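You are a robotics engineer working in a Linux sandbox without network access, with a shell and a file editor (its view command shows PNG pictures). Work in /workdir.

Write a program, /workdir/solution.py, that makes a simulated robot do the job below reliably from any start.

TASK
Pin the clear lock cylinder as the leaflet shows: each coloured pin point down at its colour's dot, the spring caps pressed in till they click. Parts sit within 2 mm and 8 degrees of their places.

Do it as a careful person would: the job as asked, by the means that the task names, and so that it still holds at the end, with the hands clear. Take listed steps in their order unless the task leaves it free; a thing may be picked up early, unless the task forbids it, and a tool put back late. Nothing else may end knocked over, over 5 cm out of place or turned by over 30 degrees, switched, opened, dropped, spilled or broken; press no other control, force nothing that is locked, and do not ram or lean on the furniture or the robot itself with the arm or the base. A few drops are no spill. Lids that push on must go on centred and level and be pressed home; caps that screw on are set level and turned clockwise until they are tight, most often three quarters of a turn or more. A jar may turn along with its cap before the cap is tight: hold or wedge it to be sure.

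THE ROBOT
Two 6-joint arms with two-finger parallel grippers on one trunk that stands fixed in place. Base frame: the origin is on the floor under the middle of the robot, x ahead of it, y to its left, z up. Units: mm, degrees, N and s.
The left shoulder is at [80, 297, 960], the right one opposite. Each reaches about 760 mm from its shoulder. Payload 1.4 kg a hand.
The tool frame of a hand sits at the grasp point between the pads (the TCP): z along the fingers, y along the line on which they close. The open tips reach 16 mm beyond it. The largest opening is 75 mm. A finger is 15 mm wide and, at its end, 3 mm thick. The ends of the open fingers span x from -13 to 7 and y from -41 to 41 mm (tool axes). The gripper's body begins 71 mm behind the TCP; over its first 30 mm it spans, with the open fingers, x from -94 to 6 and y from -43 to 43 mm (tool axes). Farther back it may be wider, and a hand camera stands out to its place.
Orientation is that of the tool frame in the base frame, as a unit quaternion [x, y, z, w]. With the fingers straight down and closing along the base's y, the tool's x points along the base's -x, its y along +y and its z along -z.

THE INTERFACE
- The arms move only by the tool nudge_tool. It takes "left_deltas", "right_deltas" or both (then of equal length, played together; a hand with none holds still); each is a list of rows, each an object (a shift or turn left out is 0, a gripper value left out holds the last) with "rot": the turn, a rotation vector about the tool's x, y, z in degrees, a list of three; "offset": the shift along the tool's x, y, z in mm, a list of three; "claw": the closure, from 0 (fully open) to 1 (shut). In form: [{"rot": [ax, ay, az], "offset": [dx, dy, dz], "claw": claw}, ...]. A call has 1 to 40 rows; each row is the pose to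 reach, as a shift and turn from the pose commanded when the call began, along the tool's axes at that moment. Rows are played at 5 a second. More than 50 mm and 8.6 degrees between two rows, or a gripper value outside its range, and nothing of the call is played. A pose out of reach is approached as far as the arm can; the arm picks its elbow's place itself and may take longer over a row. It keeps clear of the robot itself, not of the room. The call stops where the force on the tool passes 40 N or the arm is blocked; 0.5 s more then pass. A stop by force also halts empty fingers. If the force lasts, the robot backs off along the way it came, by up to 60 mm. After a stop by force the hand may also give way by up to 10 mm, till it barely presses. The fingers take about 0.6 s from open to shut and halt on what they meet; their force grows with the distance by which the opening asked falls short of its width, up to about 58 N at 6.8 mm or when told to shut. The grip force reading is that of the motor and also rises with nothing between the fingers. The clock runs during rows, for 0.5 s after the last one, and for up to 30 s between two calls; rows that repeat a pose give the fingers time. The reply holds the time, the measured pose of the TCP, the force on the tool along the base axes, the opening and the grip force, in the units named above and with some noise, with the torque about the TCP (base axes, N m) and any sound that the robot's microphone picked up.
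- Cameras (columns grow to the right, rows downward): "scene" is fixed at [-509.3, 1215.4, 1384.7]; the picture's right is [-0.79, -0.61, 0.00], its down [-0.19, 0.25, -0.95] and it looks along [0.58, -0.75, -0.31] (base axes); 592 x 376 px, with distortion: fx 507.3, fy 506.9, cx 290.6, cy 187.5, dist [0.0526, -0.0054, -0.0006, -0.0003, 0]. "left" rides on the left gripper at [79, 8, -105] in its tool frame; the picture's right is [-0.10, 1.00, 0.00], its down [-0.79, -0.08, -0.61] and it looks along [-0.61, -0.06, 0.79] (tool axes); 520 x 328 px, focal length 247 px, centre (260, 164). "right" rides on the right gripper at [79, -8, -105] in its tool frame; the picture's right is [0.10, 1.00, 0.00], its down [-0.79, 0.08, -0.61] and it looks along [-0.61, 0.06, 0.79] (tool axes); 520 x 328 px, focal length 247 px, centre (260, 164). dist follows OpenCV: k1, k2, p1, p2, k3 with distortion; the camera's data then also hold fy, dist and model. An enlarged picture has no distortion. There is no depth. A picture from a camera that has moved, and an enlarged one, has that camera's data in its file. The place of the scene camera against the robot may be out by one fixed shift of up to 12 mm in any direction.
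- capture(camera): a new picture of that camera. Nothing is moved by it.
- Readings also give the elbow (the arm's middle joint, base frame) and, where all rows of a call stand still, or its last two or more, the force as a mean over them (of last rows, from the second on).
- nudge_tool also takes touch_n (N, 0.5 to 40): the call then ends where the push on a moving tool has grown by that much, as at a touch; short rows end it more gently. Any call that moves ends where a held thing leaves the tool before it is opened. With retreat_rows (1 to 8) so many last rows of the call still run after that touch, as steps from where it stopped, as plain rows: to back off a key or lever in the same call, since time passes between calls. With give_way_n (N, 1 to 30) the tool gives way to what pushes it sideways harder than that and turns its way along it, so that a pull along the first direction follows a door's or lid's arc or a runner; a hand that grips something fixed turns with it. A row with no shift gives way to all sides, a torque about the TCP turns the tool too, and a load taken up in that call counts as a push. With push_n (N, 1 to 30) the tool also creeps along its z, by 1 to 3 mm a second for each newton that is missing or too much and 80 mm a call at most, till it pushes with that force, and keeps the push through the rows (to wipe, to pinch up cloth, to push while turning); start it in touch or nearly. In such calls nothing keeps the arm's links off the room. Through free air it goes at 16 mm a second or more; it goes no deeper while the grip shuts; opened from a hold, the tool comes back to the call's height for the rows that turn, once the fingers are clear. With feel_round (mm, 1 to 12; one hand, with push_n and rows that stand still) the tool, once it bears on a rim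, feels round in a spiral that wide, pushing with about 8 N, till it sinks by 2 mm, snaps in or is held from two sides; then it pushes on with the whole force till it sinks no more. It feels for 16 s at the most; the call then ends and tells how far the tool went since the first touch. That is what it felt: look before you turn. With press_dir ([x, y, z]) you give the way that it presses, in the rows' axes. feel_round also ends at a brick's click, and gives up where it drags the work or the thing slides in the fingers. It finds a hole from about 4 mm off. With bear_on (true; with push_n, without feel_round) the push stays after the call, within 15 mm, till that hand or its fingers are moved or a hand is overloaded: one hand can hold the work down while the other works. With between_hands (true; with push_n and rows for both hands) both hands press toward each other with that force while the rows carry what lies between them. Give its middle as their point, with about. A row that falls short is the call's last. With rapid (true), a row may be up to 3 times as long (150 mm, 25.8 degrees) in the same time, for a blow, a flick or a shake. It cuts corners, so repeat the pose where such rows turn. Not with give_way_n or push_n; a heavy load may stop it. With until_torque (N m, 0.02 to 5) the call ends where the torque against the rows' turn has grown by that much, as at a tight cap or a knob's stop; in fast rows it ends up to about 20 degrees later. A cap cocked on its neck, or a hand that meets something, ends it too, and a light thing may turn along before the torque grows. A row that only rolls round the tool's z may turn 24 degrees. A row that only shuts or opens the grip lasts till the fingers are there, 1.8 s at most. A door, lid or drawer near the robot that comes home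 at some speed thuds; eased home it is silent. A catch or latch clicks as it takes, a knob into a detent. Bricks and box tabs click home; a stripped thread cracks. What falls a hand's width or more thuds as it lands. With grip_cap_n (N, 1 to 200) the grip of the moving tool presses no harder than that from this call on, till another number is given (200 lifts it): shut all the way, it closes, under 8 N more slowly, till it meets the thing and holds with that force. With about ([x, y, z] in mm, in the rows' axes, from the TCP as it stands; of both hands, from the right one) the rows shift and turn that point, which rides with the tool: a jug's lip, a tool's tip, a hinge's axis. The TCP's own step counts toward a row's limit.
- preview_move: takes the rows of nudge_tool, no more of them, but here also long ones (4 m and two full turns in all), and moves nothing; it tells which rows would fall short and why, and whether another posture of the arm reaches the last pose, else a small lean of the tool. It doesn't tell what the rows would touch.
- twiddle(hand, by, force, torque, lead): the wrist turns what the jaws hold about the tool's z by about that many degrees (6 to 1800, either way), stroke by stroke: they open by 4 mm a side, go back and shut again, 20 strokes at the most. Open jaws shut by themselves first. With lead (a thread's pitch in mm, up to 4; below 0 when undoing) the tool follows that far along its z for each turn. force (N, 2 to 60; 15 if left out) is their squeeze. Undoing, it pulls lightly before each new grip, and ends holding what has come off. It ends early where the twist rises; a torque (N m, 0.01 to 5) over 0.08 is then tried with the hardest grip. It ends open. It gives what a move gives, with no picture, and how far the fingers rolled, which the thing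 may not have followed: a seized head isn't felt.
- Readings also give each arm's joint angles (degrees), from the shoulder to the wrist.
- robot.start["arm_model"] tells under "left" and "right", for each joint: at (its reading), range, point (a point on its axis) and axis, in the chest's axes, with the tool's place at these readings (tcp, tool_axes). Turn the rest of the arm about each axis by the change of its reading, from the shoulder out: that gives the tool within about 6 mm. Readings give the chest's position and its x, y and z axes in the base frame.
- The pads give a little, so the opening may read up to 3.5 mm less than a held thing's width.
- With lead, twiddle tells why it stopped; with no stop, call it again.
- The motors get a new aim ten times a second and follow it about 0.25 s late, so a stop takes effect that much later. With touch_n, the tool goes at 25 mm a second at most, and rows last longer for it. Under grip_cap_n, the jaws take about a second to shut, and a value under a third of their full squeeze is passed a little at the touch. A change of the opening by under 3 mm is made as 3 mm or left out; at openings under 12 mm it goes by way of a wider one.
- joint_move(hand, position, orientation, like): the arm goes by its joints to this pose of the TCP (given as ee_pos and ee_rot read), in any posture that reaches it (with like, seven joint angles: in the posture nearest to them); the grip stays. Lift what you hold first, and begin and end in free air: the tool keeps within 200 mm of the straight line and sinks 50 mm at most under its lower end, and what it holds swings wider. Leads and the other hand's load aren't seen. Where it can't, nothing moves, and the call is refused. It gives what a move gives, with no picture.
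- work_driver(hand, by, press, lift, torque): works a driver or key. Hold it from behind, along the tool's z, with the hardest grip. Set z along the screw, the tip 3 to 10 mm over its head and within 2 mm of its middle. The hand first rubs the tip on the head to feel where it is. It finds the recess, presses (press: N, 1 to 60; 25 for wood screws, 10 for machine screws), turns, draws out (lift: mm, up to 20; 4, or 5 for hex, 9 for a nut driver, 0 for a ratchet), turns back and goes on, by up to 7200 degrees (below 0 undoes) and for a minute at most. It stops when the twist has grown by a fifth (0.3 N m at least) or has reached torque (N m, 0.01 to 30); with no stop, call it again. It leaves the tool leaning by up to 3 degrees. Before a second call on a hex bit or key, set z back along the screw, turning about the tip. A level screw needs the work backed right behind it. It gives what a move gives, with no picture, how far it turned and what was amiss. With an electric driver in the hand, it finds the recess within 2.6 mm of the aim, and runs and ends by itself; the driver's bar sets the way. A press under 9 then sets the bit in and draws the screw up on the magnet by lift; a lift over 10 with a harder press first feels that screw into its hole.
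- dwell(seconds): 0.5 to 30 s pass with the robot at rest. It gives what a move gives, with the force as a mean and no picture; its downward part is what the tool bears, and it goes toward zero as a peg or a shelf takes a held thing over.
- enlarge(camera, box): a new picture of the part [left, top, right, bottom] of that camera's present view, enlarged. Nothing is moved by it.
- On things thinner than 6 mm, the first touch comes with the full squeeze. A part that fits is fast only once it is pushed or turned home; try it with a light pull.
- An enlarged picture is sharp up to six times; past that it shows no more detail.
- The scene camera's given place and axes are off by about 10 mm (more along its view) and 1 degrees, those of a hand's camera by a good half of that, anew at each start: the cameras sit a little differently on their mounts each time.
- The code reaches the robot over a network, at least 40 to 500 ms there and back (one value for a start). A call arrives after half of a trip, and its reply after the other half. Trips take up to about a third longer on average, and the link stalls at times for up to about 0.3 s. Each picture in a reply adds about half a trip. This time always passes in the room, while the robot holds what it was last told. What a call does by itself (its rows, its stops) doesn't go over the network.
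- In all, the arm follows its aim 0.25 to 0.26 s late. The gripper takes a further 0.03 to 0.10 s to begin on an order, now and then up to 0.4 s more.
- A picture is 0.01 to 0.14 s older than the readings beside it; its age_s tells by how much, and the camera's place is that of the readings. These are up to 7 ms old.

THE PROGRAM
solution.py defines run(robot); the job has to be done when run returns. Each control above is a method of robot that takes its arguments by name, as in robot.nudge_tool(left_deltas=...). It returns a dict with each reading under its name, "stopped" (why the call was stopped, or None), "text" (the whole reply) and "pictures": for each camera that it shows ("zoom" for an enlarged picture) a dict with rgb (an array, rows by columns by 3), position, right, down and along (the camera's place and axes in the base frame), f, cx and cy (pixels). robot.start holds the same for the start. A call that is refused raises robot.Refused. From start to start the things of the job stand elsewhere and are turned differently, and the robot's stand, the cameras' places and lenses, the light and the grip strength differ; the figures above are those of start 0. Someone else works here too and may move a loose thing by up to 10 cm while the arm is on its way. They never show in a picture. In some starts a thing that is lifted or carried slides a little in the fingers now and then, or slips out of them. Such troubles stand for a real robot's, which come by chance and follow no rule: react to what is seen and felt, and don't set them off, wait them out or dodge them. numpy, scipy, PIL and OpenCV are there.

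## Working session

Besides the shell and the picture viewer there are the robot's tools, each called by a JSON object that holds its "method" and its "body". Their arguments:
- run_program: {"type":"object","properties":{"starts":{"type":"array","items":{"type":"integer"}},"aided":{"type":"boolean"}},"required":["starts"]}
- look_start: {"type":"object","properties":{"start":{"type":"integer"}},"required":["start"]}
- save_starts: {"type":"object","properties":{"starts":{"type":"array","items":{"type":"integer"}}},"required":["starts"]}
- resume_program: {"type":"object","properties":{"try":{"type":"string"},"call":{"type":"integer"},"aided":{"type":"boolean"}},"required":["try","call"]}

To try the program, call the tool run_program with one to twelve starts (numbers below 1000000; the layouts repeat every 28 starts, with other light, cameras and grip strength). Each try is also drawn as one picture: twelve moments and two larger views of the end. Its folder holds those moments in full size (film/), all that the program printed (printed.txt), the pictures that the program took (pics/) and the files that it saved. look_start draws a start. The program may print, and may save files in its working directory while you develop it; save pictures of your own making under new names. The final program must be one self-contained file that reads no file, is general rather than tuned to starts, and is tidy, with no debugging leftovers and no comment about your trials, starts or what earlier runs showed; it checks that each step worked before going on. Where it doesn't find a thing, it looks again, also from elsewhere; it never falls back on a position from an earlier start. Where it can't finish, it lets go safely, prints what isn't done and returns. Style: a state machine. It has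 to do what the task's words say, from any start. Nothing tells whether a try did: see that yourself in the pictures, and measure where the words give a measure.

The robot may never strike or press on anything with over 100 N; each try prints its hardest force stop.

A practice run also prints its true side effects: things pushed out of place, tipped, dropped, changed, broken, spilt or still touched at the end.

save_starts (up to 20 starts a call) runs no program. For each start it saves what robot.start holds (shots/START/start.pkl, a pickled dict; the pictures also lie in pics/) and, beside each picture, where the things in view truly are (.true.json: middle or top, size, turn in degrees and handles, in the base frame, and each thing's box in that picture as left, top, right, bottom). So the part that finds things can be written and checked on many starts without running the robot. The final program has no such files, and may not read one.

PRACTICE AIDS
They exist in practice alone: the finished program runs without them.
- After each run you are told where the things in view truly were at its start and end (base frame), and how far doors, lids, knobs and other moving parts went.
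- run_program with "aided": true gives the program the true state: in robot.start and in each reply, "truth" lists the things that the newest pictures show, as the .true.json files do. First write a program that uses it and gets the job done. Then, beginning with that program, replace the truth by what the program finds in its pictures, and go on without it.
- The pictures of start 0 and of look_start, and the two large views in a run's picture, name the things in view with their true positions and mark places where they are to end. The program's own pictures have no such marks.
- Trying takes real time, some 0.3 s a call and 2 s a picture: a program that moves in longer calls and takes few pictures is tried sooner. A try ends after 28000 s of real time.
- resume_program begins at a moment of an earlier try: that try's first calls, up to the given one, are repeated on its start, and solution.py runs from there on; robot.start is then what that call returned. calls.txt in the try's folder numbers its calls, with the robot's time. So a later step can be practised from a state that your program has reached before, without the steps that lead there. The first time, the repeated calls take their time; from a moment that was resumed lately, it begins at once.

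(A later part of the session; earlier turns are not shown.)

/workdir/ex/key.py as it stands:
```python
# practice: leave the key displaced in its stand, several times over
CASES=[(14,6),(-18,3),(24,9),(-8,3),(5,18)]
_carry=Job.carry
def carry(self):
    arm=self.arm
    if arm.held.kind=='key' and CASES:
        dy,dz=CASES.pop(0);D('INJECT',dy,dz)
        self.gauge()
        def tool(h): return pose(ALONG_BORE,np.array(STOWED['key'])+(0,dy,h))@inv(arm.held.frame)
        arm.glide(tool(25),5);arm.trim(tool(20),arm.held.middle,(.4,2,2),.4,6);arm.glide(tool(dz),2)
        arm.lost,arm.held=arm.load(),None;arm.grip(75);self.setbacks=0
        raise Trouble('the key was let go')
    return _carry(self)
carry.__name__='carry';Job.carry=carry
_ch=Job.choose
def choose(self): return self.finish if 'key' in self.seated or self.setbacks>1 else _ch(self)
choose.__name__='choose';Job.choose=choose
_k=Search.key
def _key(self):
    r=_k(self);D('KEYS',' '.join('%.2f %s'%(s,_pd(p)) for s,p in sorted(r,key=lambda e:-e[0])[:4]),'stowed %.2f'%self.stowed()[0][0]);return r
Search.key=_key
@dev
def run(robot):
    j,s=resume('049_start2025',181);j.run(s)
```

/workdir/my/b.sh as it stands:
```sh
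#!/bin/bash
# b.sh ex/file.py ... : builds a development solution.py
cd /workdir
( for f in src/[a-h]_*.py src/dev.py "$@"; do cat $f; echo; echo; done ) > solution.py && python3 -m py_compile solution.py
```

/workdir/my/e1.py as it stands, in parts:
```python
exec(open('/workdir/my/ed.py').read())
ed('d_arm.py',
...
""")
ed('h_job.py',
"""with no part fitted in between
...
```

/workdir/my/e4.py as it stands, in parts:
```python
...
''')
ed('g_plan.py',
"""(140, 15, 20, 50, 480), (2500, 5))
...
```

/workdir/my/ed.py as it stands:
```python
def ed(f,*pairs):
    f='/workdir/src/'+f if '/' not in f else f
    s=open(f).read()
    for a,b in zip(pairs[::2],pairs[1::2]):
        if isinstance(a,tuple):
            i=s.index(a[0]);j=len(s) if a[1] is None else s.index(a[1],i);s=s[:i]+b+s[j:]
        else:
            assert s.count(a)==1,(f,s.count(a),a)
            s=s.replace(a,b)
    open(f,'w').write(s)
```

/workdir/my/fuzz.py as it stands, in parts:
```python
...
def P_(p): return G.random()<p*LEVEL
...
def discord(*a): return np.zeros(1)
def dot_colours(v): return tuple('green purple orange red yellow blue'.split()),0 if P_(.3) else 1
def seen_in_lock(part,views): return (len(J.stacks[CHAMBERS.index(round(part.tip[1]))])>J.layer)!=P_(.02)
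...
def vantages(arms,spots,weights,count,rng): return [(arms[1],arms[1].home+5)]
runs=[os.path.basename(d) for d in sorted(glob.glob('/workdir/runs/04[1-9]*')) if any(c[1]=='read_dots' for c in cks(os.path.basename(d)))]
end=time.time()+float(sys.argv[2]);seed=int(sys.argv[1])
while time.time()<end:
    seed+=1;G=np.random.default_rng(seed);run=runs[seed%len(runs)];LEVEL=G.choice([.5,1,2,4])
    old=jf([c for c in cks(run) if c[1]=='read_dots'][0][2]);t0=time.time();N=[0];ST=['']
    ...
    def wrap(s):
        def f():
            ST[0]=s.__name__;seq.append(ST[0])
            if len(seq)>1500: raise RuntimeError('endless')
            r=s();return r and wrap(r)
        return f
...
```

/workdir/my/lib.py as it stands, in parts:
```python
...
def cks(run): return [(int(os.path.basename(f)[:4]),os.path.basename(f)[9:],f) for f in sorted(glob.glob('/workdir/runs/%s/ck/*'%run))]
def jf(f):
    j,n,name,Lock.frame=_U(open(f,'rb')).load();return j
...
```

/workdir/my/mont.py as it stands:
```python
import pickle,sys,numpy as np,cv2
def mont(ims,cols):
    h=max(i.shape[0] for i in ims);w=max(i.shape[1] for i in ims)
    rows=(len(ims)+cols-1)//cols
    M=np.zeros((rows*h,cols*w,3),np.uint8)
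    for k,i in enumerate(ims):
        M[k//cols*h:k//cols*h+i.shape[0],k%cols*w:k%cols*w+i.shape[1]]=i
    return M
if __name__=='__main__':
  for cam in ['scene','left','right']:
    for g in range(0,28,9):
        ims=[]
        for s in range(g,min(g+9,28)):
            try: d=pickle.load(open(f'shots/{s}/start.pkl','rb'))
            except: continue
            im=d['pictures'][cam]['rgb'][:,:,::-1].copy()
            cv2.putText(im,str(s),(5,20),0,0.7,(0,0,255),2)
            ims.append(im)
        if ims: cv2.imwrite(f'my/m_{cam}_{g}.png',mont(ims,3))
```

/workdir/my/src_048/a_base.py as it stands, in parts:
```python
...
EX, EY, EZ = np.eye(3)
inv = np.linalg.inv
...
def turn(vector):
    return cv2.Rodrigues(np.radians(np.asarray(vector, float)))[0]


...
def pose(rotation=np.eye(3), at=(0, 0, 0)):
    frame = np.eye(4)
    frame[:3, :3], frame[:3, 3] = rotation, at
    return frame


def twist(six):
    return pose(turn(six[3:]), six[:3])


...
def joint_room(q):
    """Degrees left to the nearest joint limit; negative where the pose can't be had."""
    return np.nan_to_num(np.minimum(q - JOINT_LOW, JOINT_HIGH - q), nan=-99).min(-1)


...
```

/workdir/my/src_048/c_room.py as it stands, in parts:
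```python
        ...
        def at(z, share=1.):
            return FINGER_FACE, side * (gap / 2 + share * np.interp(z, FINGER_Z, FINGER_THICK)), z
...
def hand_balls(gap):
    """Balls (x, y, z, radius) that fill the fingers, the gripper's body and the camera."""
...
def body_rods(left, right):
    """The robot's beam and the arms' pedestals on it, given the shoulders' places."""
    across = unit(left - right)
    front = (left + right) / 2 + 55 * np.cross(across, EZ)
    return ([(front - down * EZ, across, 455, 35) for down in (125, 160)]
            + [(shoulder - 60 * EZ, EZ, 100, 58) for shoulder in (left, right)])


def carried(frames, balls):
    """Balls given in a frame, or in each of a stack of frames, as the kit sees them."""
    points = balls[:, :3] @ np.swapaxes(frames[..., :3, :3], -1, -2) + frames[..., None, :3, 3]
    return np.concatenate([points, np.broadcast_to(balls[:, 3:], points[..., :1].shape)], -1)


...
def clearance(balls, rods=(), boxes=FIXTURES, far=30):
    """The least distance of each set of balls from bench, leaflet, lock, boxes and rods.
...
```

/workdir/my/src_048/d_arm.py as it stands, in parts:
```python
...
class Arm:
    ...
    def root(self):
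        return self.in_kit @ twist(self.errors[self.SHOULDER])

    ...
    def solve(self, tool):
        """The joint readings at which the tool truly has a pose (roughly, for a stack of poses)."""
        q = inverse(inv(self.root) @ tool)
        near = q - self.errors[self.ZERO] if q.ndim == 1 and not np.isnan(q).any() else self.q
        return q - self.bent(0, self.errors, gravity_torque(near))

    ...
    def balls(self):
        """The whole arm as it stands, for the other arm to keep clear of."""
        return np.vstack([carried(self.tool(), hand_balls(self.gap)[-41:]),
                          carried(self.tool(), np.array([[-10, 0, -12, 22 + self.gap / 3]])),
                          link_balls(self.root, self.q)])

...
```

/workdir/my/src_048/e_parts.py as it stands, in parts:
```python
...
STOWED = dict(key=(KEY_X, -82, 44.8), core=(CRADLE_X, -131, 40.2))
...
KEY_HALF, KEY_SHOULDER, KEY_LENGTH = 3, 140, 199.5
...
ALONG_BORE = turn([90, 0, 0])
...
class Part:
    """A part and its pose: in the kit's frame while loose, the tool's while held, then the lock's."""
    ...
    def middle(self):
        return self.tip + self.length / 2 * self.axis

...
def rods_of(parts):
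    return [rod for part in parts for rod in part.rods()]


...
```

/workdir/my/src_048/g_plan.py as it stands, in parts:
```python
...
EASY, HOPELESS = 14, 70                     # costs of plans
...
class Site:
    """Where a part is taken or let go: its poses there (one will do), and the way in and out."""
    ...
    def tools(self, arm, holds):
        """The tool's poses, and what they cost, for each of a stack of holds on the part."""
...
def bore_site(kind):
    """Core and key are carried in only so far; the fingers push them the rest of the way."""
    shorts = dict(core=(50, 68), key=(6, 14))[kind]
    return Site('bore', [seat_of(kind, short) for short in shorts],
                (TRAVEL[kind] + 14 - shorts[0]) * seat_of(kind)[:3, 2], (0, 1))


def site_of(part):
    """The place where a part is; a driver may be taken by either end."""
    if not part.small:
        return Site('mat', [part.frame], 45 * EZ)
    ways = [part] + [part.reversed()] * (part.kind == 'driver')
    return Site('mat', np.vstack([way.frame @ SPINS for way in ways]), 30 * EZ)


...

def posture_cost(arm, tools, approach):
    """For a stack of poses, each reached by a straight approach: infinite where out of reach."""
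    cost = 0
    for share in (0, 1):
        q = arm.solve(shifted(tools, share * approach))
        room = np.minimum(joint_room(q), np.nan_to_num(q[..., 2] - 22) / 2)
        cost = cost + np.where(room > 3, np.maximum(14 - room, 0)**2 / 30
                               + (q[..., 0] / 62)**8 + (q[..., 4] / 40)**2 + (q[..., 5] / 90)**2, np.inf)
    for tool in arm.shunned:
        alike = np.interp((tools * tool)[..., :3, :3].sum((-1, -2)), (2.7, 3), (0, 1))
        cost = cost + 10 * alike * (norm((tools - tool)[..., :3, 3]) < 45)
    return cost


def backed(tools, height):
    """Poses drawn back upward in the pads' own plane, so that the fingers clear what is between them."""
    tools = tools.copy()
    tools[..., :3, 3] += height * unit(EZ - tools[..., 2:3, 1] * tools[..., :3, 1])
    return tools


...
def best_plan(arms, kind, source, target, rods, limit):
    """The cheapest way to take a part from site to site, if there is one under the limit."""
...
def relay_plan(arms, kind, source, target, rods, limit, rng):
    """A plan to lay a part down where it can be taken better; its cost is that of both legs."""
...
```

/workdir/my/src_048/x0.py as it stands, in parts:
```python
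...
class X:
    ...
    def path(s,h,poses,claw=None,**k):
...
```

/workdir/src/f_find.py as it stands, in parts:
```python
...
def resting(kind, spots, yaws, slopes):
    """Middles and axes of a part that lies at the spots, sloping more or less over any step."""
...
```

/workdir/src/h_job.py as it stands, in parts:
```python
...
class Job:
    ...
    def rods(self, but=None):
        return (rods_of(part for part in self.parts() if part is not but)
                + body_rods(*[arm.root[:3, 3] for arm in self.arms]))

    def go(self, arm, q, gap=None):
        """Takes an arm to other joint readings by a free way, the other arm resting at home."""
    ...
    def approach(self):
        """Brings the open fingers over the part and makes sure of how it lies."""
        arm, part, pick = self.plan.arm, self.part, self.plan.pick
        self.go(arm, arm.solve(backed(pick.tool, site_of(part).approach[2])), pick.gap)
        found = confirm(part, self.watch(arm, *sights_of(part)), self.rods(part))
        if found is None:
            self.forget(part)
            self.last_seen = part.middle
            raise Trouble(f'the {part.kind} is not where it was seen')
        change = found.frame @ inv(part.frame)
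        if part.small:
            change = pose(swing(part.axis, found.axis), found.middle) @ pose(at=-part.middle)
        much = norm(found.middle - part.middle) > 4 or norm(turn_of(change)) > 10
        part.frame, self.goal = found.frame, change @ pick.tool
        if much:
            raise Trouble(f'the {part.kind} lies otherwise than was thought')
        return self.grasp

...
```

```bash
cd /workdir; export OMP_NUM_THREADS=1 OPENBLAS_NUM_THREADS=1; python3 - <<'E'
exec(open('my/ed.py').read())
ed('g_plan.py',
"""    cost = 0
    for share in (0, 1):
""",
"""    cost = np.where(joint_room(arm.solve(backed(tools, approach[2]))) > 0, 0, np.inf)
    for share in (0, 1):
""")
ed('h_job.py',
"""        self.go(arm, arm.solve(backed(pick.tool, site_of(part).approach[2])), pick.gap)
""",
"""        try:
            self.go(arm, arm.solve(backed(pick.tool, site_of(part).approach[2])), pick.gap)
        except Trouble:
            arm.shunned.append(pick.tool)
            raise
""")
ed('/workdir/my/fuzz.py',"0 if P_(.3) else 1","0 if P_(.1) else 1","G.choice([.5,1,2,4])","G.choice([.5,1,1.5,2.5])")
E
python3 my/fuzz.py 5 1; (timeout 540 python3 my/fuzz.py 100 400 > my/f1.txt 2>&1 &) ; timeout 540 python3 my/fuzz.py 1100 400 > my/f2.txt 2>&1; cat my/f1.txt my/f2.txt | cut -c1-330
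```

```text
6 041_start162 1.0 40s t=1247 13 The cylinder is pinned.  
101 041_start160 1.0 306s t=1261 14 The cylinder is pinned.  
102 041_start162 1.0 85s t=1512 25 The cylinder is pinned.  
1101 045_start1020 0.5 40s t=1059 3 The cylinder is pinned.  
1102 045_start1029 1.0 22s t=532 22 Not done: chamber 1 lacks its driver pin; chamber   [('Setback: the blue cannot be put in place as it is held', 8)]
1103 049_start2025 1.0 77s t=1206 7 The cylinder is pinned.  
1104 041_start141 2.5 7s t=344 12 Not done: the core is not in; the key is not in; c  [('Setback: no core is found within reach', 4), ('Setback: slip', 2)]
1105 041_start153 2.5 1s t=367 12 Not done: the key is not in; chamber 1 lacks its k  [('Setback: no key is found within reach', 3), ('Setback: slip', 2)]
1106 041_start155 1.0 223s t=1620 26 The cylinder is pinned.  
1107 041_start157 2.5 4s t=343 12 Not done: the core is not in; the key is not in; c  [('Setback: no core is found within reach', 5), ('Setback: slip', 3)]
1108 041_start159 2.5 2s t=345 12 Not done: the core is not in; the key is not in; c  [('Setback: the fingers missed the core', 3), ('Setback: slip', 2)]
1109 041_start160 1.5 30s t=561 24 Not done: chamber 1 lacks its driver pin; chamber   [('Setback: the yellow cannot be put in place as it is held', 8)]
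```

```bash
cd /workdir; export OMP_NUM_THREADS=1 OPENBLAS_NUM_THREADS=1; sed 's/            r=s();return r and wrap(r)/            try: r=s()\n            except Trouble as t:\n                h=J.arm.held;print(ST[0],t,J.site and J.site.name,h and (h.kind,h.tip.round(1),h.axis.round(2)),J.plan and J.plan.grip.width,J.arm.tool()[:3,3].round(),file=sys.stderr);raise\n            return r and wrap(r)/' my/fuzz.py > my/fz1.py; python3 my/fz1.py 1101 1 2>&1 | cut -c1-250 | tail -20 | head -8;  python3 my/fz1.py 1108 1 2>&1 | cut -c1-250 | tail -20 | head -8
cat > my/kp.py <<'E'
exec(open('/workdir/my/lib.py').read())
for run in ('049_start2025','041_start162','041_start153','044_start1020','044_start1035','041_start141'):
    j=jf([c for c in cks(run) if c[1]=='read_dots'][0][2]);out=[]
    loose=[p for p in j.loose if p.small]
    for a in range(-25,40,5):
        m=pose(at=KEY_LENGTH/2*EZ);k=Part('key',pose(ALONG_BORE,STOWED['key'])@m@twist([0,.15*abs(a),-a,-.18*a,0,0])@inv(m))
        p=best_plan(j.arms,'key',site_of(k),bore_site('key'),rods_of(loose),HOPELESS);out.append('%d:%s'%(a,p and round(p.cost)))
    print(run,j.arms[1].root[:3,3].round(),*out)
E
python3 my/kp.py
```

```text
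approach the purple lies otherwise than was thought hole None 12 [-73. 186.  78.]
approach the left arm was stopped on its way hole None 12 [-68. 139. 144.]
approach the blue is not where it was seen hole None 12 [-70. 222.  72.]
carry the blue is not seen in the fingers hole ('blue', array([25.5,  0. , 21.7]), array([-0.94,  0.  , -0.34])) 12 [-14.   2. 175.]
carry the blue cannot be put in place as it is held mat ('blue', array([25.5,  0. , 21.7]), array([-0.94,  0.  , -0.34])) 12 [-14.   2. 175.]
carry the blue cannot be put in place as it is held mat ('blue', array([25.5,  0. , 21.7]), array([-0.94,  0.  , -0.34])) 12 [-14.   2. 175.]
carry the blue cannot be put in place as it is held mat ('blue', array([25.5,  0. , 21.7]), array([-0.94,  0.  , -0.34])) 12 [-14.   2. 175.]
carry the blue cannot be put in place as it is held mat ('blue', array([25.5,  0. , 21.7]), array([-0.94,  0.  , -0.34])) 12 [-14.   2. 175.]
approach the right arm was stopped on its way hole None 12 [-17.  78. 207.]
approach the green lies otherwise than was thought hole None 12 [-163.  176.   69.]
approach the green lies otherwise than was thought hole None 12 [-158.  180.   69.]
carry slip hole None 12 [-11.  52. 173.]
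carry the yellow cannot be put in place as it is held hole ('yellow', array([18.7,  0.2,  7.9]), array([-0.92, -0.01,  0.4 ])) 12 [-13.   3. 162.]
carry the right arm was stopped on its way hole ('yellow', array([18.6,  0. , 19.7]), array([-0.94, -0.  , -0.34])) 12 [ -55. -161.  146.]
carry the yellow cannot be put in place as it is held mat ('yellow', array([18.6,  0. , 19.7]), array([-0.94, -0.  , -0.34])) 12 [ -55. -161.  146.]
carry the yellow cannot be put in place as it is held mat ('yellow', array([18.6,  0. , 19.7]), array([-0.94, -0.  , -0.34])) 12 [ -55. -161.  146.]
049_start2025 [-421. -302.  215.] -25:8 -20:9 -15:7 -10:5 -5:4 0:4 5:4 10:4 15:4 20:4 25:3 30:3 35:3
041_start162 [-454. -149.  222.] -25:11 -20:12 -15:9 -10:7 -5:6 0:5 5:5 10:5 15:5 20:5 25:5 30:5 35:4
041_start153 [-431. -203.  216.] -25:9 -20:9 -15:7 -10:5 -5:4 0:4 5:4 10:4 15:4 20:4 25:4 30:4 35:4
044_start1020 [-396. -301.  220.] -25:8 -20:9 -15:7 -10:5 -5:4 0:4 5:4 10:4 15:4 20:4 25:3 30:3 35:3
044_start1035 [-560. -249.  223.] -25:12 -20:12 -15:9 -10:8 -5:5 0:5 5:5 10:5 15:4 20:4 25:4 30:4 35:4
041_start141 [-535. -251.  220.] -25:11 -20:11 -15:9 -10:7 -5:5 0:4 5:4 10:4 15:4 20:4 25:4 30:4 35:4
```

```bash
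cd /workdir; export OMP_NUM_THREADS=1 OPENBLAS_NUM_THREADS=1; python3 - <<'E'
exec(open('my/ed.py').read())
ed('g_plan.py',
"""    cost = np.where(joint_room(arm.solve(backed(tools, approach[2]))) > 0, 0, np.inf)
""",
"""    body = hand_balls(0)[-24:]
    lowest = (tools[..., 2, :3] @ body[:, :3].T - body[:, 3]).min(-1) + tools[..., 2, 3]
    cost = np.where((lowest > -1) & (joint_room(arm.solve(backed(tools, approach[2]))) > 0), 0, np.inf)
""")
E
cat > my/cmp.py <<'E'
exec(open('/workdir/my/lib.py').read())
src=open('/workdir/my/src_048/g_plan.py').read();i=src.index('def posture_cost');new=posture_cost;exec(src[i:src.index('def backed')]);old=posture_cost
T=[0,0];n=0
for d in sorted(glob.glob('/workdir/runs/04[1-9]*'))[int(sys.argv[1])::2]:
    run=os.path.basename(d);C=[c for c in cks(run) if c[1]=='approach']
    for c in C[::2]:
        j=jf(c[2]);r=[]
        for k,posture_cost in enumerate((old,new)):
            s=j.plan.site;t=time.time();p=best_plan(j.arms,j.part.kind,site_of(j.part),Site(s.name,s.frames,s.approach,s.costs,s.hole),j.rods(j.part),HOPELESS);T[k]+=time.time()-t;r.append(p.cost if p else 99)
        n+=1
        if abs(r[0]-r[1])>.05: print(run,c[0],j.part.kind,s.name,np.round(r,1),flush=True)
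print(n,T)
E
(timeout 500 python3 my/cmp.py 0 > my/f1.txt 2>&1 &) ; timeout 500 python3 my/cmp.py 1 > my/f2.txt 2>&1; sleep 20; cat my/f1.txt my/f2.txt; python3 my/fuzz.py 1101 1 | cut -c1-200
```

```text
141 [42.634968519210815, 37.725016355514526]
134 [44.44255971908569, 40.207433462142944]
1102 045_start1029 1.0 71s t=1252 16 The cylinder is pinned.  
```

```bash
cd /workdir; export OMP_NUM_THREADS=1 OPENBLAS_NUM_THREADS=1; sed -i 's/^CASES=.*/CASES=[(28,9),(-22,4),(3,16),(0,22),(6,28),(0,35)]/; s/arm.grip(75);self.setbacks=0/arm.grip(75);self.setbacks=0;arm.shunned=arm.shunned[-1:]/' ex/key.py; my/b.sh ex/key.py; (timeout 1500 nice python3 my/fuzz.py 200 1200 > my/f1.txt 2>&1 &)
```

```text
(no output)
```

{"method": "resume_program", "body": {"try": "049_start2025", "call": 181}}

```text
start 2025: the program ran to its end; ended at 1022 s after 347 calls; force stops 0; side effects: none; picture: runs/051_start2025/film.png
truly, at the start (base frame, mm): cylinder core middle [395.0, -204.0, 780.0], turned -90.0 degrees; giant key middle [582.0, -181.0, 780.0], turned -90.0 degrees; green key pin middle [411.0, 199.0, 763.0], turned 64.0 degrees; driver pin middle [533.0, 346.0, 750.0], turned 56.0 degrees; purple key pin middle [476.0, 163.0, 768.0], turned 41.0 degrees; driver pin middle [498.0, 250.0, 761.0], turned -150.0 degrees; orange key pin middle [472.0, 352.0, 754.0], turned -44.0 degrees; driver pin middle [506.0, 193.0, 761.0], turned 167.0 degrees; red key pin middle [380.0, 387.0, 750.0], turned 137.0 degrees; driver pin middle [563.0, 318.0, 761.0], turned 37.0 degrees; yellow key pin middle [341.0, 260.0, 762.0], turned -176.0 degrees; driver pin middle [583.0, 240.0, 761.0], turned -90.0 degrees; blue key pin middle [468.0, 222.0,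 766.0], turned 74.0 degrees; driver pin middle [623.0, 204.0, 761.0], turned 177.0 degrees; spring cap middle [330.0, 122.0, 754.0], turned -178.0 degrees; spring cap middle [343.0, 93.0, 757.0], turned 139.0 degrees
truly, at the end (base frame, mm): giant key middle [614.0, -174.0, 754.0], turned -75.0 degrees; driver pin middle [533.0, 346.0, 750.0], turned 56.0 degrees; purple key pin middle [476.0, 163.0, 768.0], turned 41.0 degrees; driver pin middle [498.0, 250.0, 761.0], turned -150.0 degrees; orange key pin middle [472.0, 352.0, 754.0], turned -44.0 degrees; driver pin middle [506.0, 193.0, 761.0], turned 167.0 degrees; red key pin middle [380.0, 387.0, 750.0], turned 137.0 degrees; driver pin middle [563.0, 318.0, 761.0], turned 37.0 degrees; driver pin middle [583.0, 240.0, 761.0], turned -90.0 degrees; blue key pin middle [468.0, 222.0, 766.0], turned 74.0 degrees; driver pin middle [623.0, 204.0, 761.0], turned 177.0 degrees
```

```bash
cd /workdir; grep -E "INJECT|KEYS|SELECT|PLAN|Setback|Not|fit |STOP|heard" runs/051_start2025/out.txt | cut -c1-200; cut -c1-300 my/f1.txt
```

```text
#181 INJECT 28 9
#184   fit 0.92 (0.92 1) key(13.0,60.1,40.0 [  -8.5 -149.1  -41.8]) d [ 0.4 -0.9  3. ] [-0.8 -0.3 -0.7]
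Setback: the key was let go
#210 KEYS 0.35 key(82.5,-141.7,49.2 [-7.9 -0.  -0.3]) 0.35 key(82.5,-141.7,49.2 [-7.9 -0.  -0.3]) 0.35 key(82.5,-141.7,49.2 [-7.9 -0.  -0.3]) 0.34 key(82.5,-141.9,49.2 [-7.8 -0.  -0.3]) stowed -0.04
#210 SELECT {'key': 1} 0.37 
#226 KEYS 0.37 key(82.3,-141.7,49.5 [-7.8 -0.  -0.2]) 0.37 key(82.3,-141.7,49.5 [-7.8 -0.  -0.2]) 0.37 key(82.3,-141.7,49.5 [-7.8 -0.  -0.2]) 0.37 key(82.4,-141.7,49.4 [-7.8 -0.  -0.3]) stowed -0.05
#226 SELECT {'key': 1} 0.35 key37
#226 PLAN key(82.3,-141.7,49.5 [-7.8 -0.  -0.2]) right bore None cost 11.16 3.25 3.63 w 63.65 73.65 z [ 0.77 -0.56 -0.32] [  6.  37. 117. -32.   9.  21.]
#230   fit 0.77 (0.77 1) key(81.9,-141.9,48.7 [-7.5 -1.5  0.5]) d [-0.5 -0.1 -0.8] [0.3 0.6 1.5]
#239 INJECT -22 4
#242   fit 0.82 (0.82 1) key(27.7,60.4,30.0 [ -16.5 -125.9  -34. ]) d [4.6 0.3 1.4] [-1.   0.1 -0.8]
Setback: the key was let go
#274 KEYS 0.48 key(82.3,-200.6,44.4 [ 2.2  0.1 -0.5]) 0.48 key(82.3,-200.7,44.4 [ 2.2  0.1 -0.5]) 0.48 key(82.3,-200.7,44.4 [ 2.2  0.1 -0.5]) 0.48 key(82.3,-200.8,44.4 [ 2.2  0.1 -0.5]) stowed 0.09
#274 SELECT {'key': 1} 0.37 key47
#274 PLAN key(82.3,-200.7,44.4 [ 2.2  0.1 -0.5]) right bore None cost 12.49 8.5 1.77 w 63.65 73.65 z [ 0.26 -0.84 -0.48] [-7. 59. 64. 38. 32.  2.]
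#278   fit 0.78 (0.78 1) key(82.9,-200.0,44.6 [ 2.1 -0.4 -0.4]) d [0.6 0.7 0.2] [-0.1  0.   0.5]
#289 INJECT 3 16
#292   fit 0.93 (0.93 1) key(4.8,60.6,41.7 [  -5.2 -160.3  -43.4]) d [-0.6 -0.6  1.1] [-0.5 -0.3  0.4]
Setback: the key was let go
#330 KEYS -0.12 key(82.2,-207.8,47.1 [ 4.4 -1.9  0.5]) -0.13 key(82.2,-206.4,49.1 [ 6.1 -1.2  0.6]) -0.14 key(81.0,-184.7,49.2 [-1.   0.7 -0.3]) -0.15 key(82.3,-184.0,46.7 [-0.7 -0.3  0.1]) stowed -0.
#330 SELECT {'key': 1} 0.37 
#347 KEYS -0.14 key(81.9,-205.5,48.4 [ 0.8 -3.   0.2]) -0.15 key(82.2,-205.5,44.3 [ 0.6 -2.8  0.2]) -0.16 key(82.7,-206.1,49.8 [ 5.1 -0.   0. ]) -0.16 key(81.6,-184.2,48.0 [-0.7 -0.5  0.1]) stowed -0.
#347 SELECT {'key': 1} 0.35 
#426 KEYS -0.11 key(81.1,-214.1,46.2 [ 2.9 -0.9 -0.1]) -0.12 key(82.1,-200.2,49.9 [ 3.3 -0.3  0.9]) -0.12 key(81.3,-206.4,46.9 [ 3.2 -0.9 -0.2]) -0.14 key(80.9,-200.3,47.4 [4.6 2.7 0. ]) stowed -0.12
#426 SELECT {'key': 1} 0.2 
#448 KEYS -0.11 key(81.1,-214.1,46.2 [ 2.9 -0.9 -0.1]) -0.12 key(82.1,-200.2,49.9 [ 3.3 -0.3  0.9]) -0.12 key(81.3,-206.4,46.9 [ 3.2 -0.9 -0.2]) -0.14 key(80.9,-200.3,47.4 [4.6 2.7 0. ]) stowed -0.12
#448 SELECT {'key': 1} 0.2 
Setback: no key is found within reach
#506 KEYS -0.06 key(81.6,-210.5,48.4 [ 3.5 -0.5 -0.4]) -0.06 key(82.7,-185.5,44.4 [ 0.8 -1.2 -0.3]) -0.07 key(82.8,-185.4,44.1 [ 0.7 -0.7 -0.3]) -0.07 key(82.8,-185.4,44.4 [ 0.9 -0.9 -0.3]) stowed -0.
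#506 SELECT {'key': 1} 0.2 
#527 KEYS -0.06 key(81.7,-200.5,45.9 [ 2.5 -0.5  0.9]) -0.06 key(82.1,-172.3,46.5 [-3.8 -0.5  0.5]) -0.06 key(82.5,-186.4,44.7 [ 1.5 -1.6  0.3]) -0.07 key(81.6,-211.0,48.8 [ 4.5 -0.6 -0.4]) stowed -0.
#527 SELECT {'key': 1} 0.2 
Not done: the key is not in; chamber 1 lacks its key pin; chamber 2 lacks its key pin; chamber 3 lacks its key pin; chamber 4 lacks its key pin; chamber 5 lacks its key pin; chamber 6 lacks its key pi
201 041_start166 1.0 42s t=1378 22 The cylinder is pinned.  
202 043_start1018 0.5 26s t=1155 6 The cylinder is pinned.  
203 044_start1020 1.0 29s t=1118 16 The cylinder is pinned.  
204 044_start1022 1.5 28s t=1336 17 The cylinder is pinned.  
205 044_start1024 1.5 95s t=1386 24 The cylinder is pinned.  
206 044_start1026 1.5 137s t=1579 24 The cylinder is pinned.  
207 044_start1029 0.5 39s t=1204 10 The cylinder is pinned.  
208 044_start1033 2.5 1s t=280 12 Not done: the core is not in; the key is not in; c  [('Setback: no core is found within reach', 4), ('Setback: the right arm was stopped on its way', 1)]
209 044_start1035 1.5 52s t=320 12 Not done: the core is not in; the key is not in; c  [('Setback: no core is found within reach', 6), ('Setback: the right arm was stopped on its way', 1)]
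210 044_start1039 1.0 187s t=1558 33 The cylinder is pinned.  
```

View /workdir/runs/051_start2025/film.png

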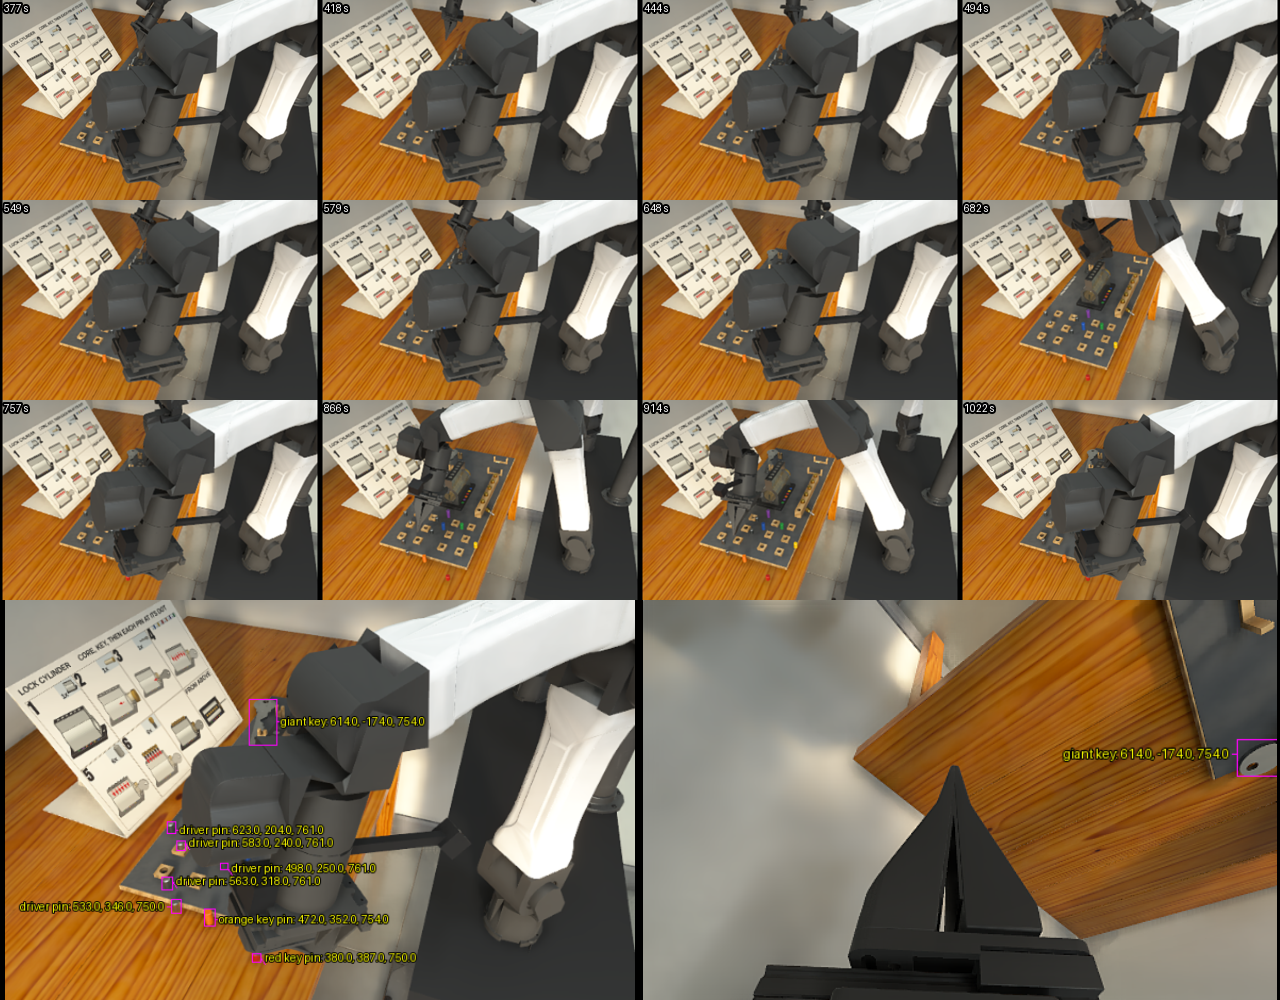

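```bash
cd /workdir; export OMP_NUM_THREADS=1 OPENBLAS_NUM_THREADS=1; cat > my/cp.py <<'E'
exec(open('/workdir/my/lib.py').read())
G=np.random.default_rng(int(sys.argv[1]));end=time.time()+400
runs=('049_start2025','041_start162','041_start153','044_start1020','044_start1035','041_start141')
while time.time()<end:
    run=runs[G.integers(len(runs))];j=jf([c for c in cks(run) if c[1]=='read_dots'][0][2]);rods=rods_of(p for p in j.loose if p.kind!='core')+body_rods(*[a.root[:3,3] for a in j.arms])
    while True:
        yaw=-90+G.normal()*25;m,ax=resting('core',np.array([[G.uniform(-70,60),G.uniform(-240,-110),0]]),np.radians([yaw]),1);p=Part.at('core',m[0],ax[0])
        b=carried(p.frame,p.balls());b[:,2]+=2
        if clearance(b,rods)>-1 and m[0,2]<42: break
    roll=G.uniform(-100,100);p=Part('core',p.frame@pose(turn(roll*EZ)));t=time.time()
    pl=best_plan(j.arms,'core',site_of(p),bore_site('core'),rods,HOPELESS);cost=pl.cost if pl else HOPELESS;r=None
    if cost>EASY+8: r=relay_plan(j.arms,'core',site_of(p),bore_site('core'),rods,cost-2 if pl else 2*cost,G)
    print(run[4:],p.middle.round(),'yaw %d roll %d'%(yaw+90,roll),pl and round(pl.cost),r and round(r.cost),'%.0fs'%(time.time()-t),flush=True)
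E
pkill -f fuzz.py; cut -c1-300 my/f1.txt | tail -n +11; (timeout 500 python3 my/cp.py 0 > my/f1.txt 2>&1 &) ; timeout 500 python3 my/cp.py 1 > my/f2.txt 2>&1; cat my/f1.txt my/f2.txt | sort -k8,8n -t' ' | awk '{print}' | sed 's/\[ */[/;s/  */ /g' | sort -k8,8n | head -120
```

```text
211 044_start1046 0.5 28s t=1163 7 The cylinder is pinned.  
212 045_start1008 0.5 30s t=1231 7 The cylinder is pinned.  
213 045_start1020 0.5 47s t=1144 9 The cylinder is pinned.  
start2025 [0. -117. 36.] yaw 2 roll -99 None None 9s
start2025 [-10. -223. 36.] yaw -45 roll -98 None None 10s
start141 [5. -203. 36.] yaw 1 roll -96 None None 6s
start2025 [-30. -222. 36.] yaw 11 roll -96 None None 8s
start1020 [11. -200. 36.] yaw 8 roll -94 None None 11s
start153 [-37. -111. 36.] yaw 49 roll -93 None None 7s
start1020 [36. -205. 36.] yaw -1 roll -92 None None 12s
start162 [-4. -113. 36.] yaw -29 roll -92 None None 7s
start162 [0. -126. 36.] yaw -2 roll -92 None None 7s
start2025 [-10. -174. 36.] yaw 13 roll -90 None None 10s
start162 [-33. -192. 36.] yaw -1 roll -89 None None 7s
start1020 [-41. -162. 36.] yaw 16 roll -88 None None 11s
start141 [-21. -140. 36.] yaw 23 roll -87 None None 6s
start153 [-28. -126. 36.] yaw -12 roll -87 None None 7s
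start162 [-21. -161. 36.] yaw -12 roll -86 None None 8s
start1020 [-35. -115. 36.] yaw -19 roll -84 None None 11s
start2025 [-27. -113. 36.] yaw 36 roll -83 None None 9s
start1035 [15. -135. 36.] yaw 9 roll -82 None None 10s
start1020 [-24. -222. 36.] yaw -27 roll -79 None None 12s
start1035 [-35. -133. 36.] yaw 5 roll -77 None None 10s
start2025 [-14. -205. 36.] yaw 1 roll -77 None None 9s
start1035 [10. -139. 36.] yaw -40 roll -76 None None 10s
start2025 [11. -168. 36.] yaw -33 roll -76 None None 9s
start153 [15. -223. 36.] yaw 52 roll -75 None None 8s
start162 [9. -110. 36.] yaw 4 roll -73 None None 7s
start141 [-23. -161. 36.] yaw -7 roll -72 None None 6s
start141 [31. -111. 36.] yaw -5 roll -72 None None 6s
start153 [7. -116. 36.] yaw 7 roll -70 None None 8s
start162 [-36. -224. 36.] yaw 0 roll -70 None None 7s
start162 [7. -139. 36.] yaw -4 roll -68 None None 7s
start2025 [30. -205. 36.] yaw 7 roll -65 None None 10s
start153 [-1. -127. 36.] yaw 8 roll -64 None None 7s
start141 [11. -210. 36.] yaw 35 roll -62 None None 7s
start1020 [-45. -217. 36.] yaw -11 roll -61 46 None 11s
start1020 [12. -175. 36.] yaw 15 roll -59 None None 11s
start1020 [-31. -131. 36.] yaw -25 roll -58 18 None 0s
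start153 [25. -195. 36.] yaw -2 roll -58 None None 8s
start153 [14. -207. 36.] yaw -5 roll -57 None None 8s
start162 [37. -136. 36.] yaw -6 roll -55 None None 7s
start2025 [43. -191. 36.] yaw -7 roll -55 None None 9s
start1035 [-10. -152. 36.] yaw 11 roll -51 None None 10s
start141 [11. -127. 36.] yaw -3 roll -51 None None 6s
start162 [9. -124. 36.] yaw 15 roll -50 None None 8s
start2025 [28. -164. 36.] yaw 7 roll -49 16 None 0s
start1035 [-43. -142. 36.] yaw -11 roll -45 9 None 0s
start2025 [-7. -146. 36.] yaw 0 roll -44 7 None 0s
start153 [7. -201. 36.] yaw -19 roll -42 8 None 0s
start2025 [-12. -139. 36.] yaw 29 roll -42 13 None 0s
start1020 [34. -193. 36.] yaw 14 roll -40 49 None 12s
start153 [12. -141. 36.] yaw 9 roll -40 9 None 0s
start153 [-51. -117. 36.] yaw 20 roll -37 12 None 0s
start153 [-55. -117. 36.] yaw 18 roll -37 12 None 0s
start162 [16. -174. 36.] yaw 14 roll -36 9 None 0s
start141 [31. -138. 36.] yaw 8 roll -35 None None 6s
start2025 [-29. -157. 36.] yaw 6 roll -34 7 None 0s
start141 [40. -235. 36.] yaw -7 roll -33 None None 6s
start153 [30. -172. 36.] yaw 21 roll -33 12 None 0s
start153 [-26. -240. 36.] yaw 53 roll -32 11 None 0s
start162 [-24. -185. 36.] yaw -12 roll -31 9 None 0s
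start2025 [-15. -112. 36.] yaw -47 roll -31 5 None 0s
start141 [4. -203. 36.] yaw -22 roll -30 7 None 0s
start141 [-36. -161. 36.] yaw -1 roll -26 8 None 0s
start1020 [25. -166. 36.] yaw 9 roll -23 7 None 0s
start2025 [21. -192. 36.] yaw -1 roll -22 7 None 0s
start1020 [38. -231. 36.] yaw -8 roll -19 7 None 0s
start1035 [9. -224. 36.] yaw -2 roll -18 10 None 0s
start162 [-43. -111. 36.] yaw 0 roll -17 8 None 0s
start2025 [-35. -123. 36.] yaw -21 roll -14 5 None 0s
start153 [15. -118. 36.] yaw 28 roll -11 17 None 0s
start153 [24. -154. 36.] yaw 1 roll -11 6 None 0s
start141 [-3. -190. 36.] yaw 17 roll -9 17 None 0s
start1035 [-40. -189. 36.] yaw 0 roll -8 8 None 0s
start1035 [4. -113. 36.] yaw 30 roll -8 39 37 5s
start162 [34. -121. 36.] yaw -15 roll -7 7 None 0s
start1035 [-15. -185. 36.] yaw 0 roll -5 8 None 0s
start141 [-5. -143. 36.] yaw 14 roll -3 9 None 0s
start162 [5. -132. 36.] yaw -15 roll -1 6 None 0s
start162 [32. -192. 36.] yaw 13 roll 3 32 13 0s
start1020 [38. -187. 36.] yaw 11 roll 9 9 None 0s
start1020 [-24. -175. 36.] yaw 18 roll 11 6 None 0s
start153 [-21. -127. 36.] yaw -31 roll 11 5 None 0s
start153 [29. -233. 36.] yaw 27 roll 11 35 17 1s
start1035 [-17. -192. 36.] yaw 16 roll 12 None 23 1s
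start153 [16. -154. 36.] yaw 25 roll 13 35 8 0s
start2025 [15. -129. 36.] yaw 1 roll 13 5 None 0s
start1035 [23. -237. 36.] yaw 10 roll 15 15 None 0s
start153 [-0. -229. 36.] yaw 59 roll 17 34 10 1s
start1035 [13. -126. 36.] yaw -3 roll 18 None 14 1s
start1035 [27. -189. 36.] yaw 9 roll 18 None 36 1s
start162 [36. -139. 36.] yaw -6 roll 18 8 None 0s
start2025 [20. -122. 36.] yaw 11 roll 19 6 None 0s
start153 [-28. -174. 36.] yaw -32 roll 21 5 None 0s
start1035 [21. -128. 36.] yaw -19 roll 23 None 17 1s
start1035 [8. -142. 36.] yaw -15 roll 23 None 20 1s
start2025 [-42. -161. 36.] yaw -8 roll 23 7 None 0s
start1020 [-22. -214. 36.] yaw 5 roll 27 8 None 0s
start153 [-10. -215. 36.] yaw -12 roll 27 9 None 0s
start153 [-19. -211. 36.] yaw 37 roll 28 38 14 1s
start162 [42. -194. 36.] yaw -14 roll 28 39 12 1s
start1020 [-42. -229. 36.] yaw -9 roll 29 12 None 0s
start1035 [-12. -201. 36.] yaw 7 roll 29 None 26 1s
start141 [-26. -158. 36.] yaw 9 roll 29 None 21 1s
start1020 [9. -239. 36.] yaw -1 roll 34 10 None 0s
start1020 [-42. -162. 36.] yaw -8 roll 36 8 None 0s
start153 [48. -218. 36.] yaw 3 roll 36 None None 8s
start1020 [17. -147. 36.] yaw 17 roll 37 12 None 0s
start141 [36. -220. 36.] yaw -1 roll 39 None 26 1s
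start2025 [35. -170. 36.] yaw 11 roll 40 18 None 0s
start1035 [0. -183. 36.] yaw -35 roll 42 None None 10s
start2025 [16. -172. 36.] yaw 11 roll 42 26 None 10s
start153 [5. -226. 36.] yaw -8 roll 43 None 41 2s
start2025 [27. -219. 36.] yaw -10 roll 43 27 None 11s
start153 [-2. -139. 36.] yaw 15 roll 46 None 49 2s
start1020 [-27. -201. 36.] yaw 13 roll 48 None 72 4s
start153 [-29. -240. 36.] yaw -2 roll 48 18 None 0s
start1020 [22. -168. 36.] yaw -3 roll 49 None 26 2s
start141 [35. -164. 36.] yaw -11 roll 51 None None 7s
start162 [1. -213. 36.] yaw -14 roll 53 None None 10s
start1020 [20. -190. 36.] yaw 19 roll 54 None None 11s
start162 [1. -152. 36.] yaw -26 roll 54 None None 10s
```

```bash
cd /workdir; python3 - <<'E'
import glob,re,collections
n=0;C=collections.Counter();per=collections.Counter();lifts=collections.Counter()
for f in sorted(glob.glob('runs/0[34]*/out.txt')):
    t=open(f).read()
    if 'RESUMED' in t or 'is pinned' not in t and 'Not done' not in t: continue
    n+=1;st='';k=0;li=0;out=[]
    for l in t.split('\n'):
        m=re.search(r'== (\w+)',l)
        if m: st=m[1];li+=st=='grasp'
        m=re.search(r'PLAN (\w+)',l)
        if m: lifts[m[1] if m[1] in('core','key','cap','driver') else 'pin']+=1
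        m=re.search(r'the (\w+) slipped out',l)
        if m: C[m[1],st]+=1;k+=1;out.append((m[1],st,li))
    per[k]+=1
    if out: print(f[5:-8],out)
print(n,C,per,lifts)
E
```

```text
032_start18 [('core', 'carry', 1)]
034_start1 [('driver', 'carry', 15)]
034_start3 [('cap', 'grasp', 19)]
035_start39 [('cap', 'grasp', 1), ('cap', 'grasp', 21)]
035_start44 [('cap', 'grasp', 17)]
036_start53 [('cap', 'grasp', 18)]
036_start84 [('cap', 'grasp', 18)]
037_start107 [('driver', 'grasp', 12), ('cap', 'carry', 23)]
037_start110 [('key', 'grasp', 2)]
037_start115 [('cap', 'grasp', 20), ('cap', 'carry', 21)]
037_start122 [('core', 'grasp', 2), ('driver', 'carry', 12)]
041_start159 [('cap', 'grasp', 21)]
044_start1039 [('cap', 'carry', 21)]
045_start1029 [('driver', 'carry', 12), ('driver', 'grasp', 15)]
049_start2025 [('cap', 'grasp', 22)]
80 Counter({('cap', 'grasp'): 9, ('driver', 'carry'): 3, ('cap', 'carry'): 3, ('driver', 'grasp'): 2, ('core', 'carry'): 1, ('key', 'grasp'): 1, ('core', 'grasp'): 1}) Counter({0: 65, 1: 10, 2: 5}) Counter({'cap': 543, 'driver': 514, 'pin': 476, 'core': 104, 'key': 88})
```

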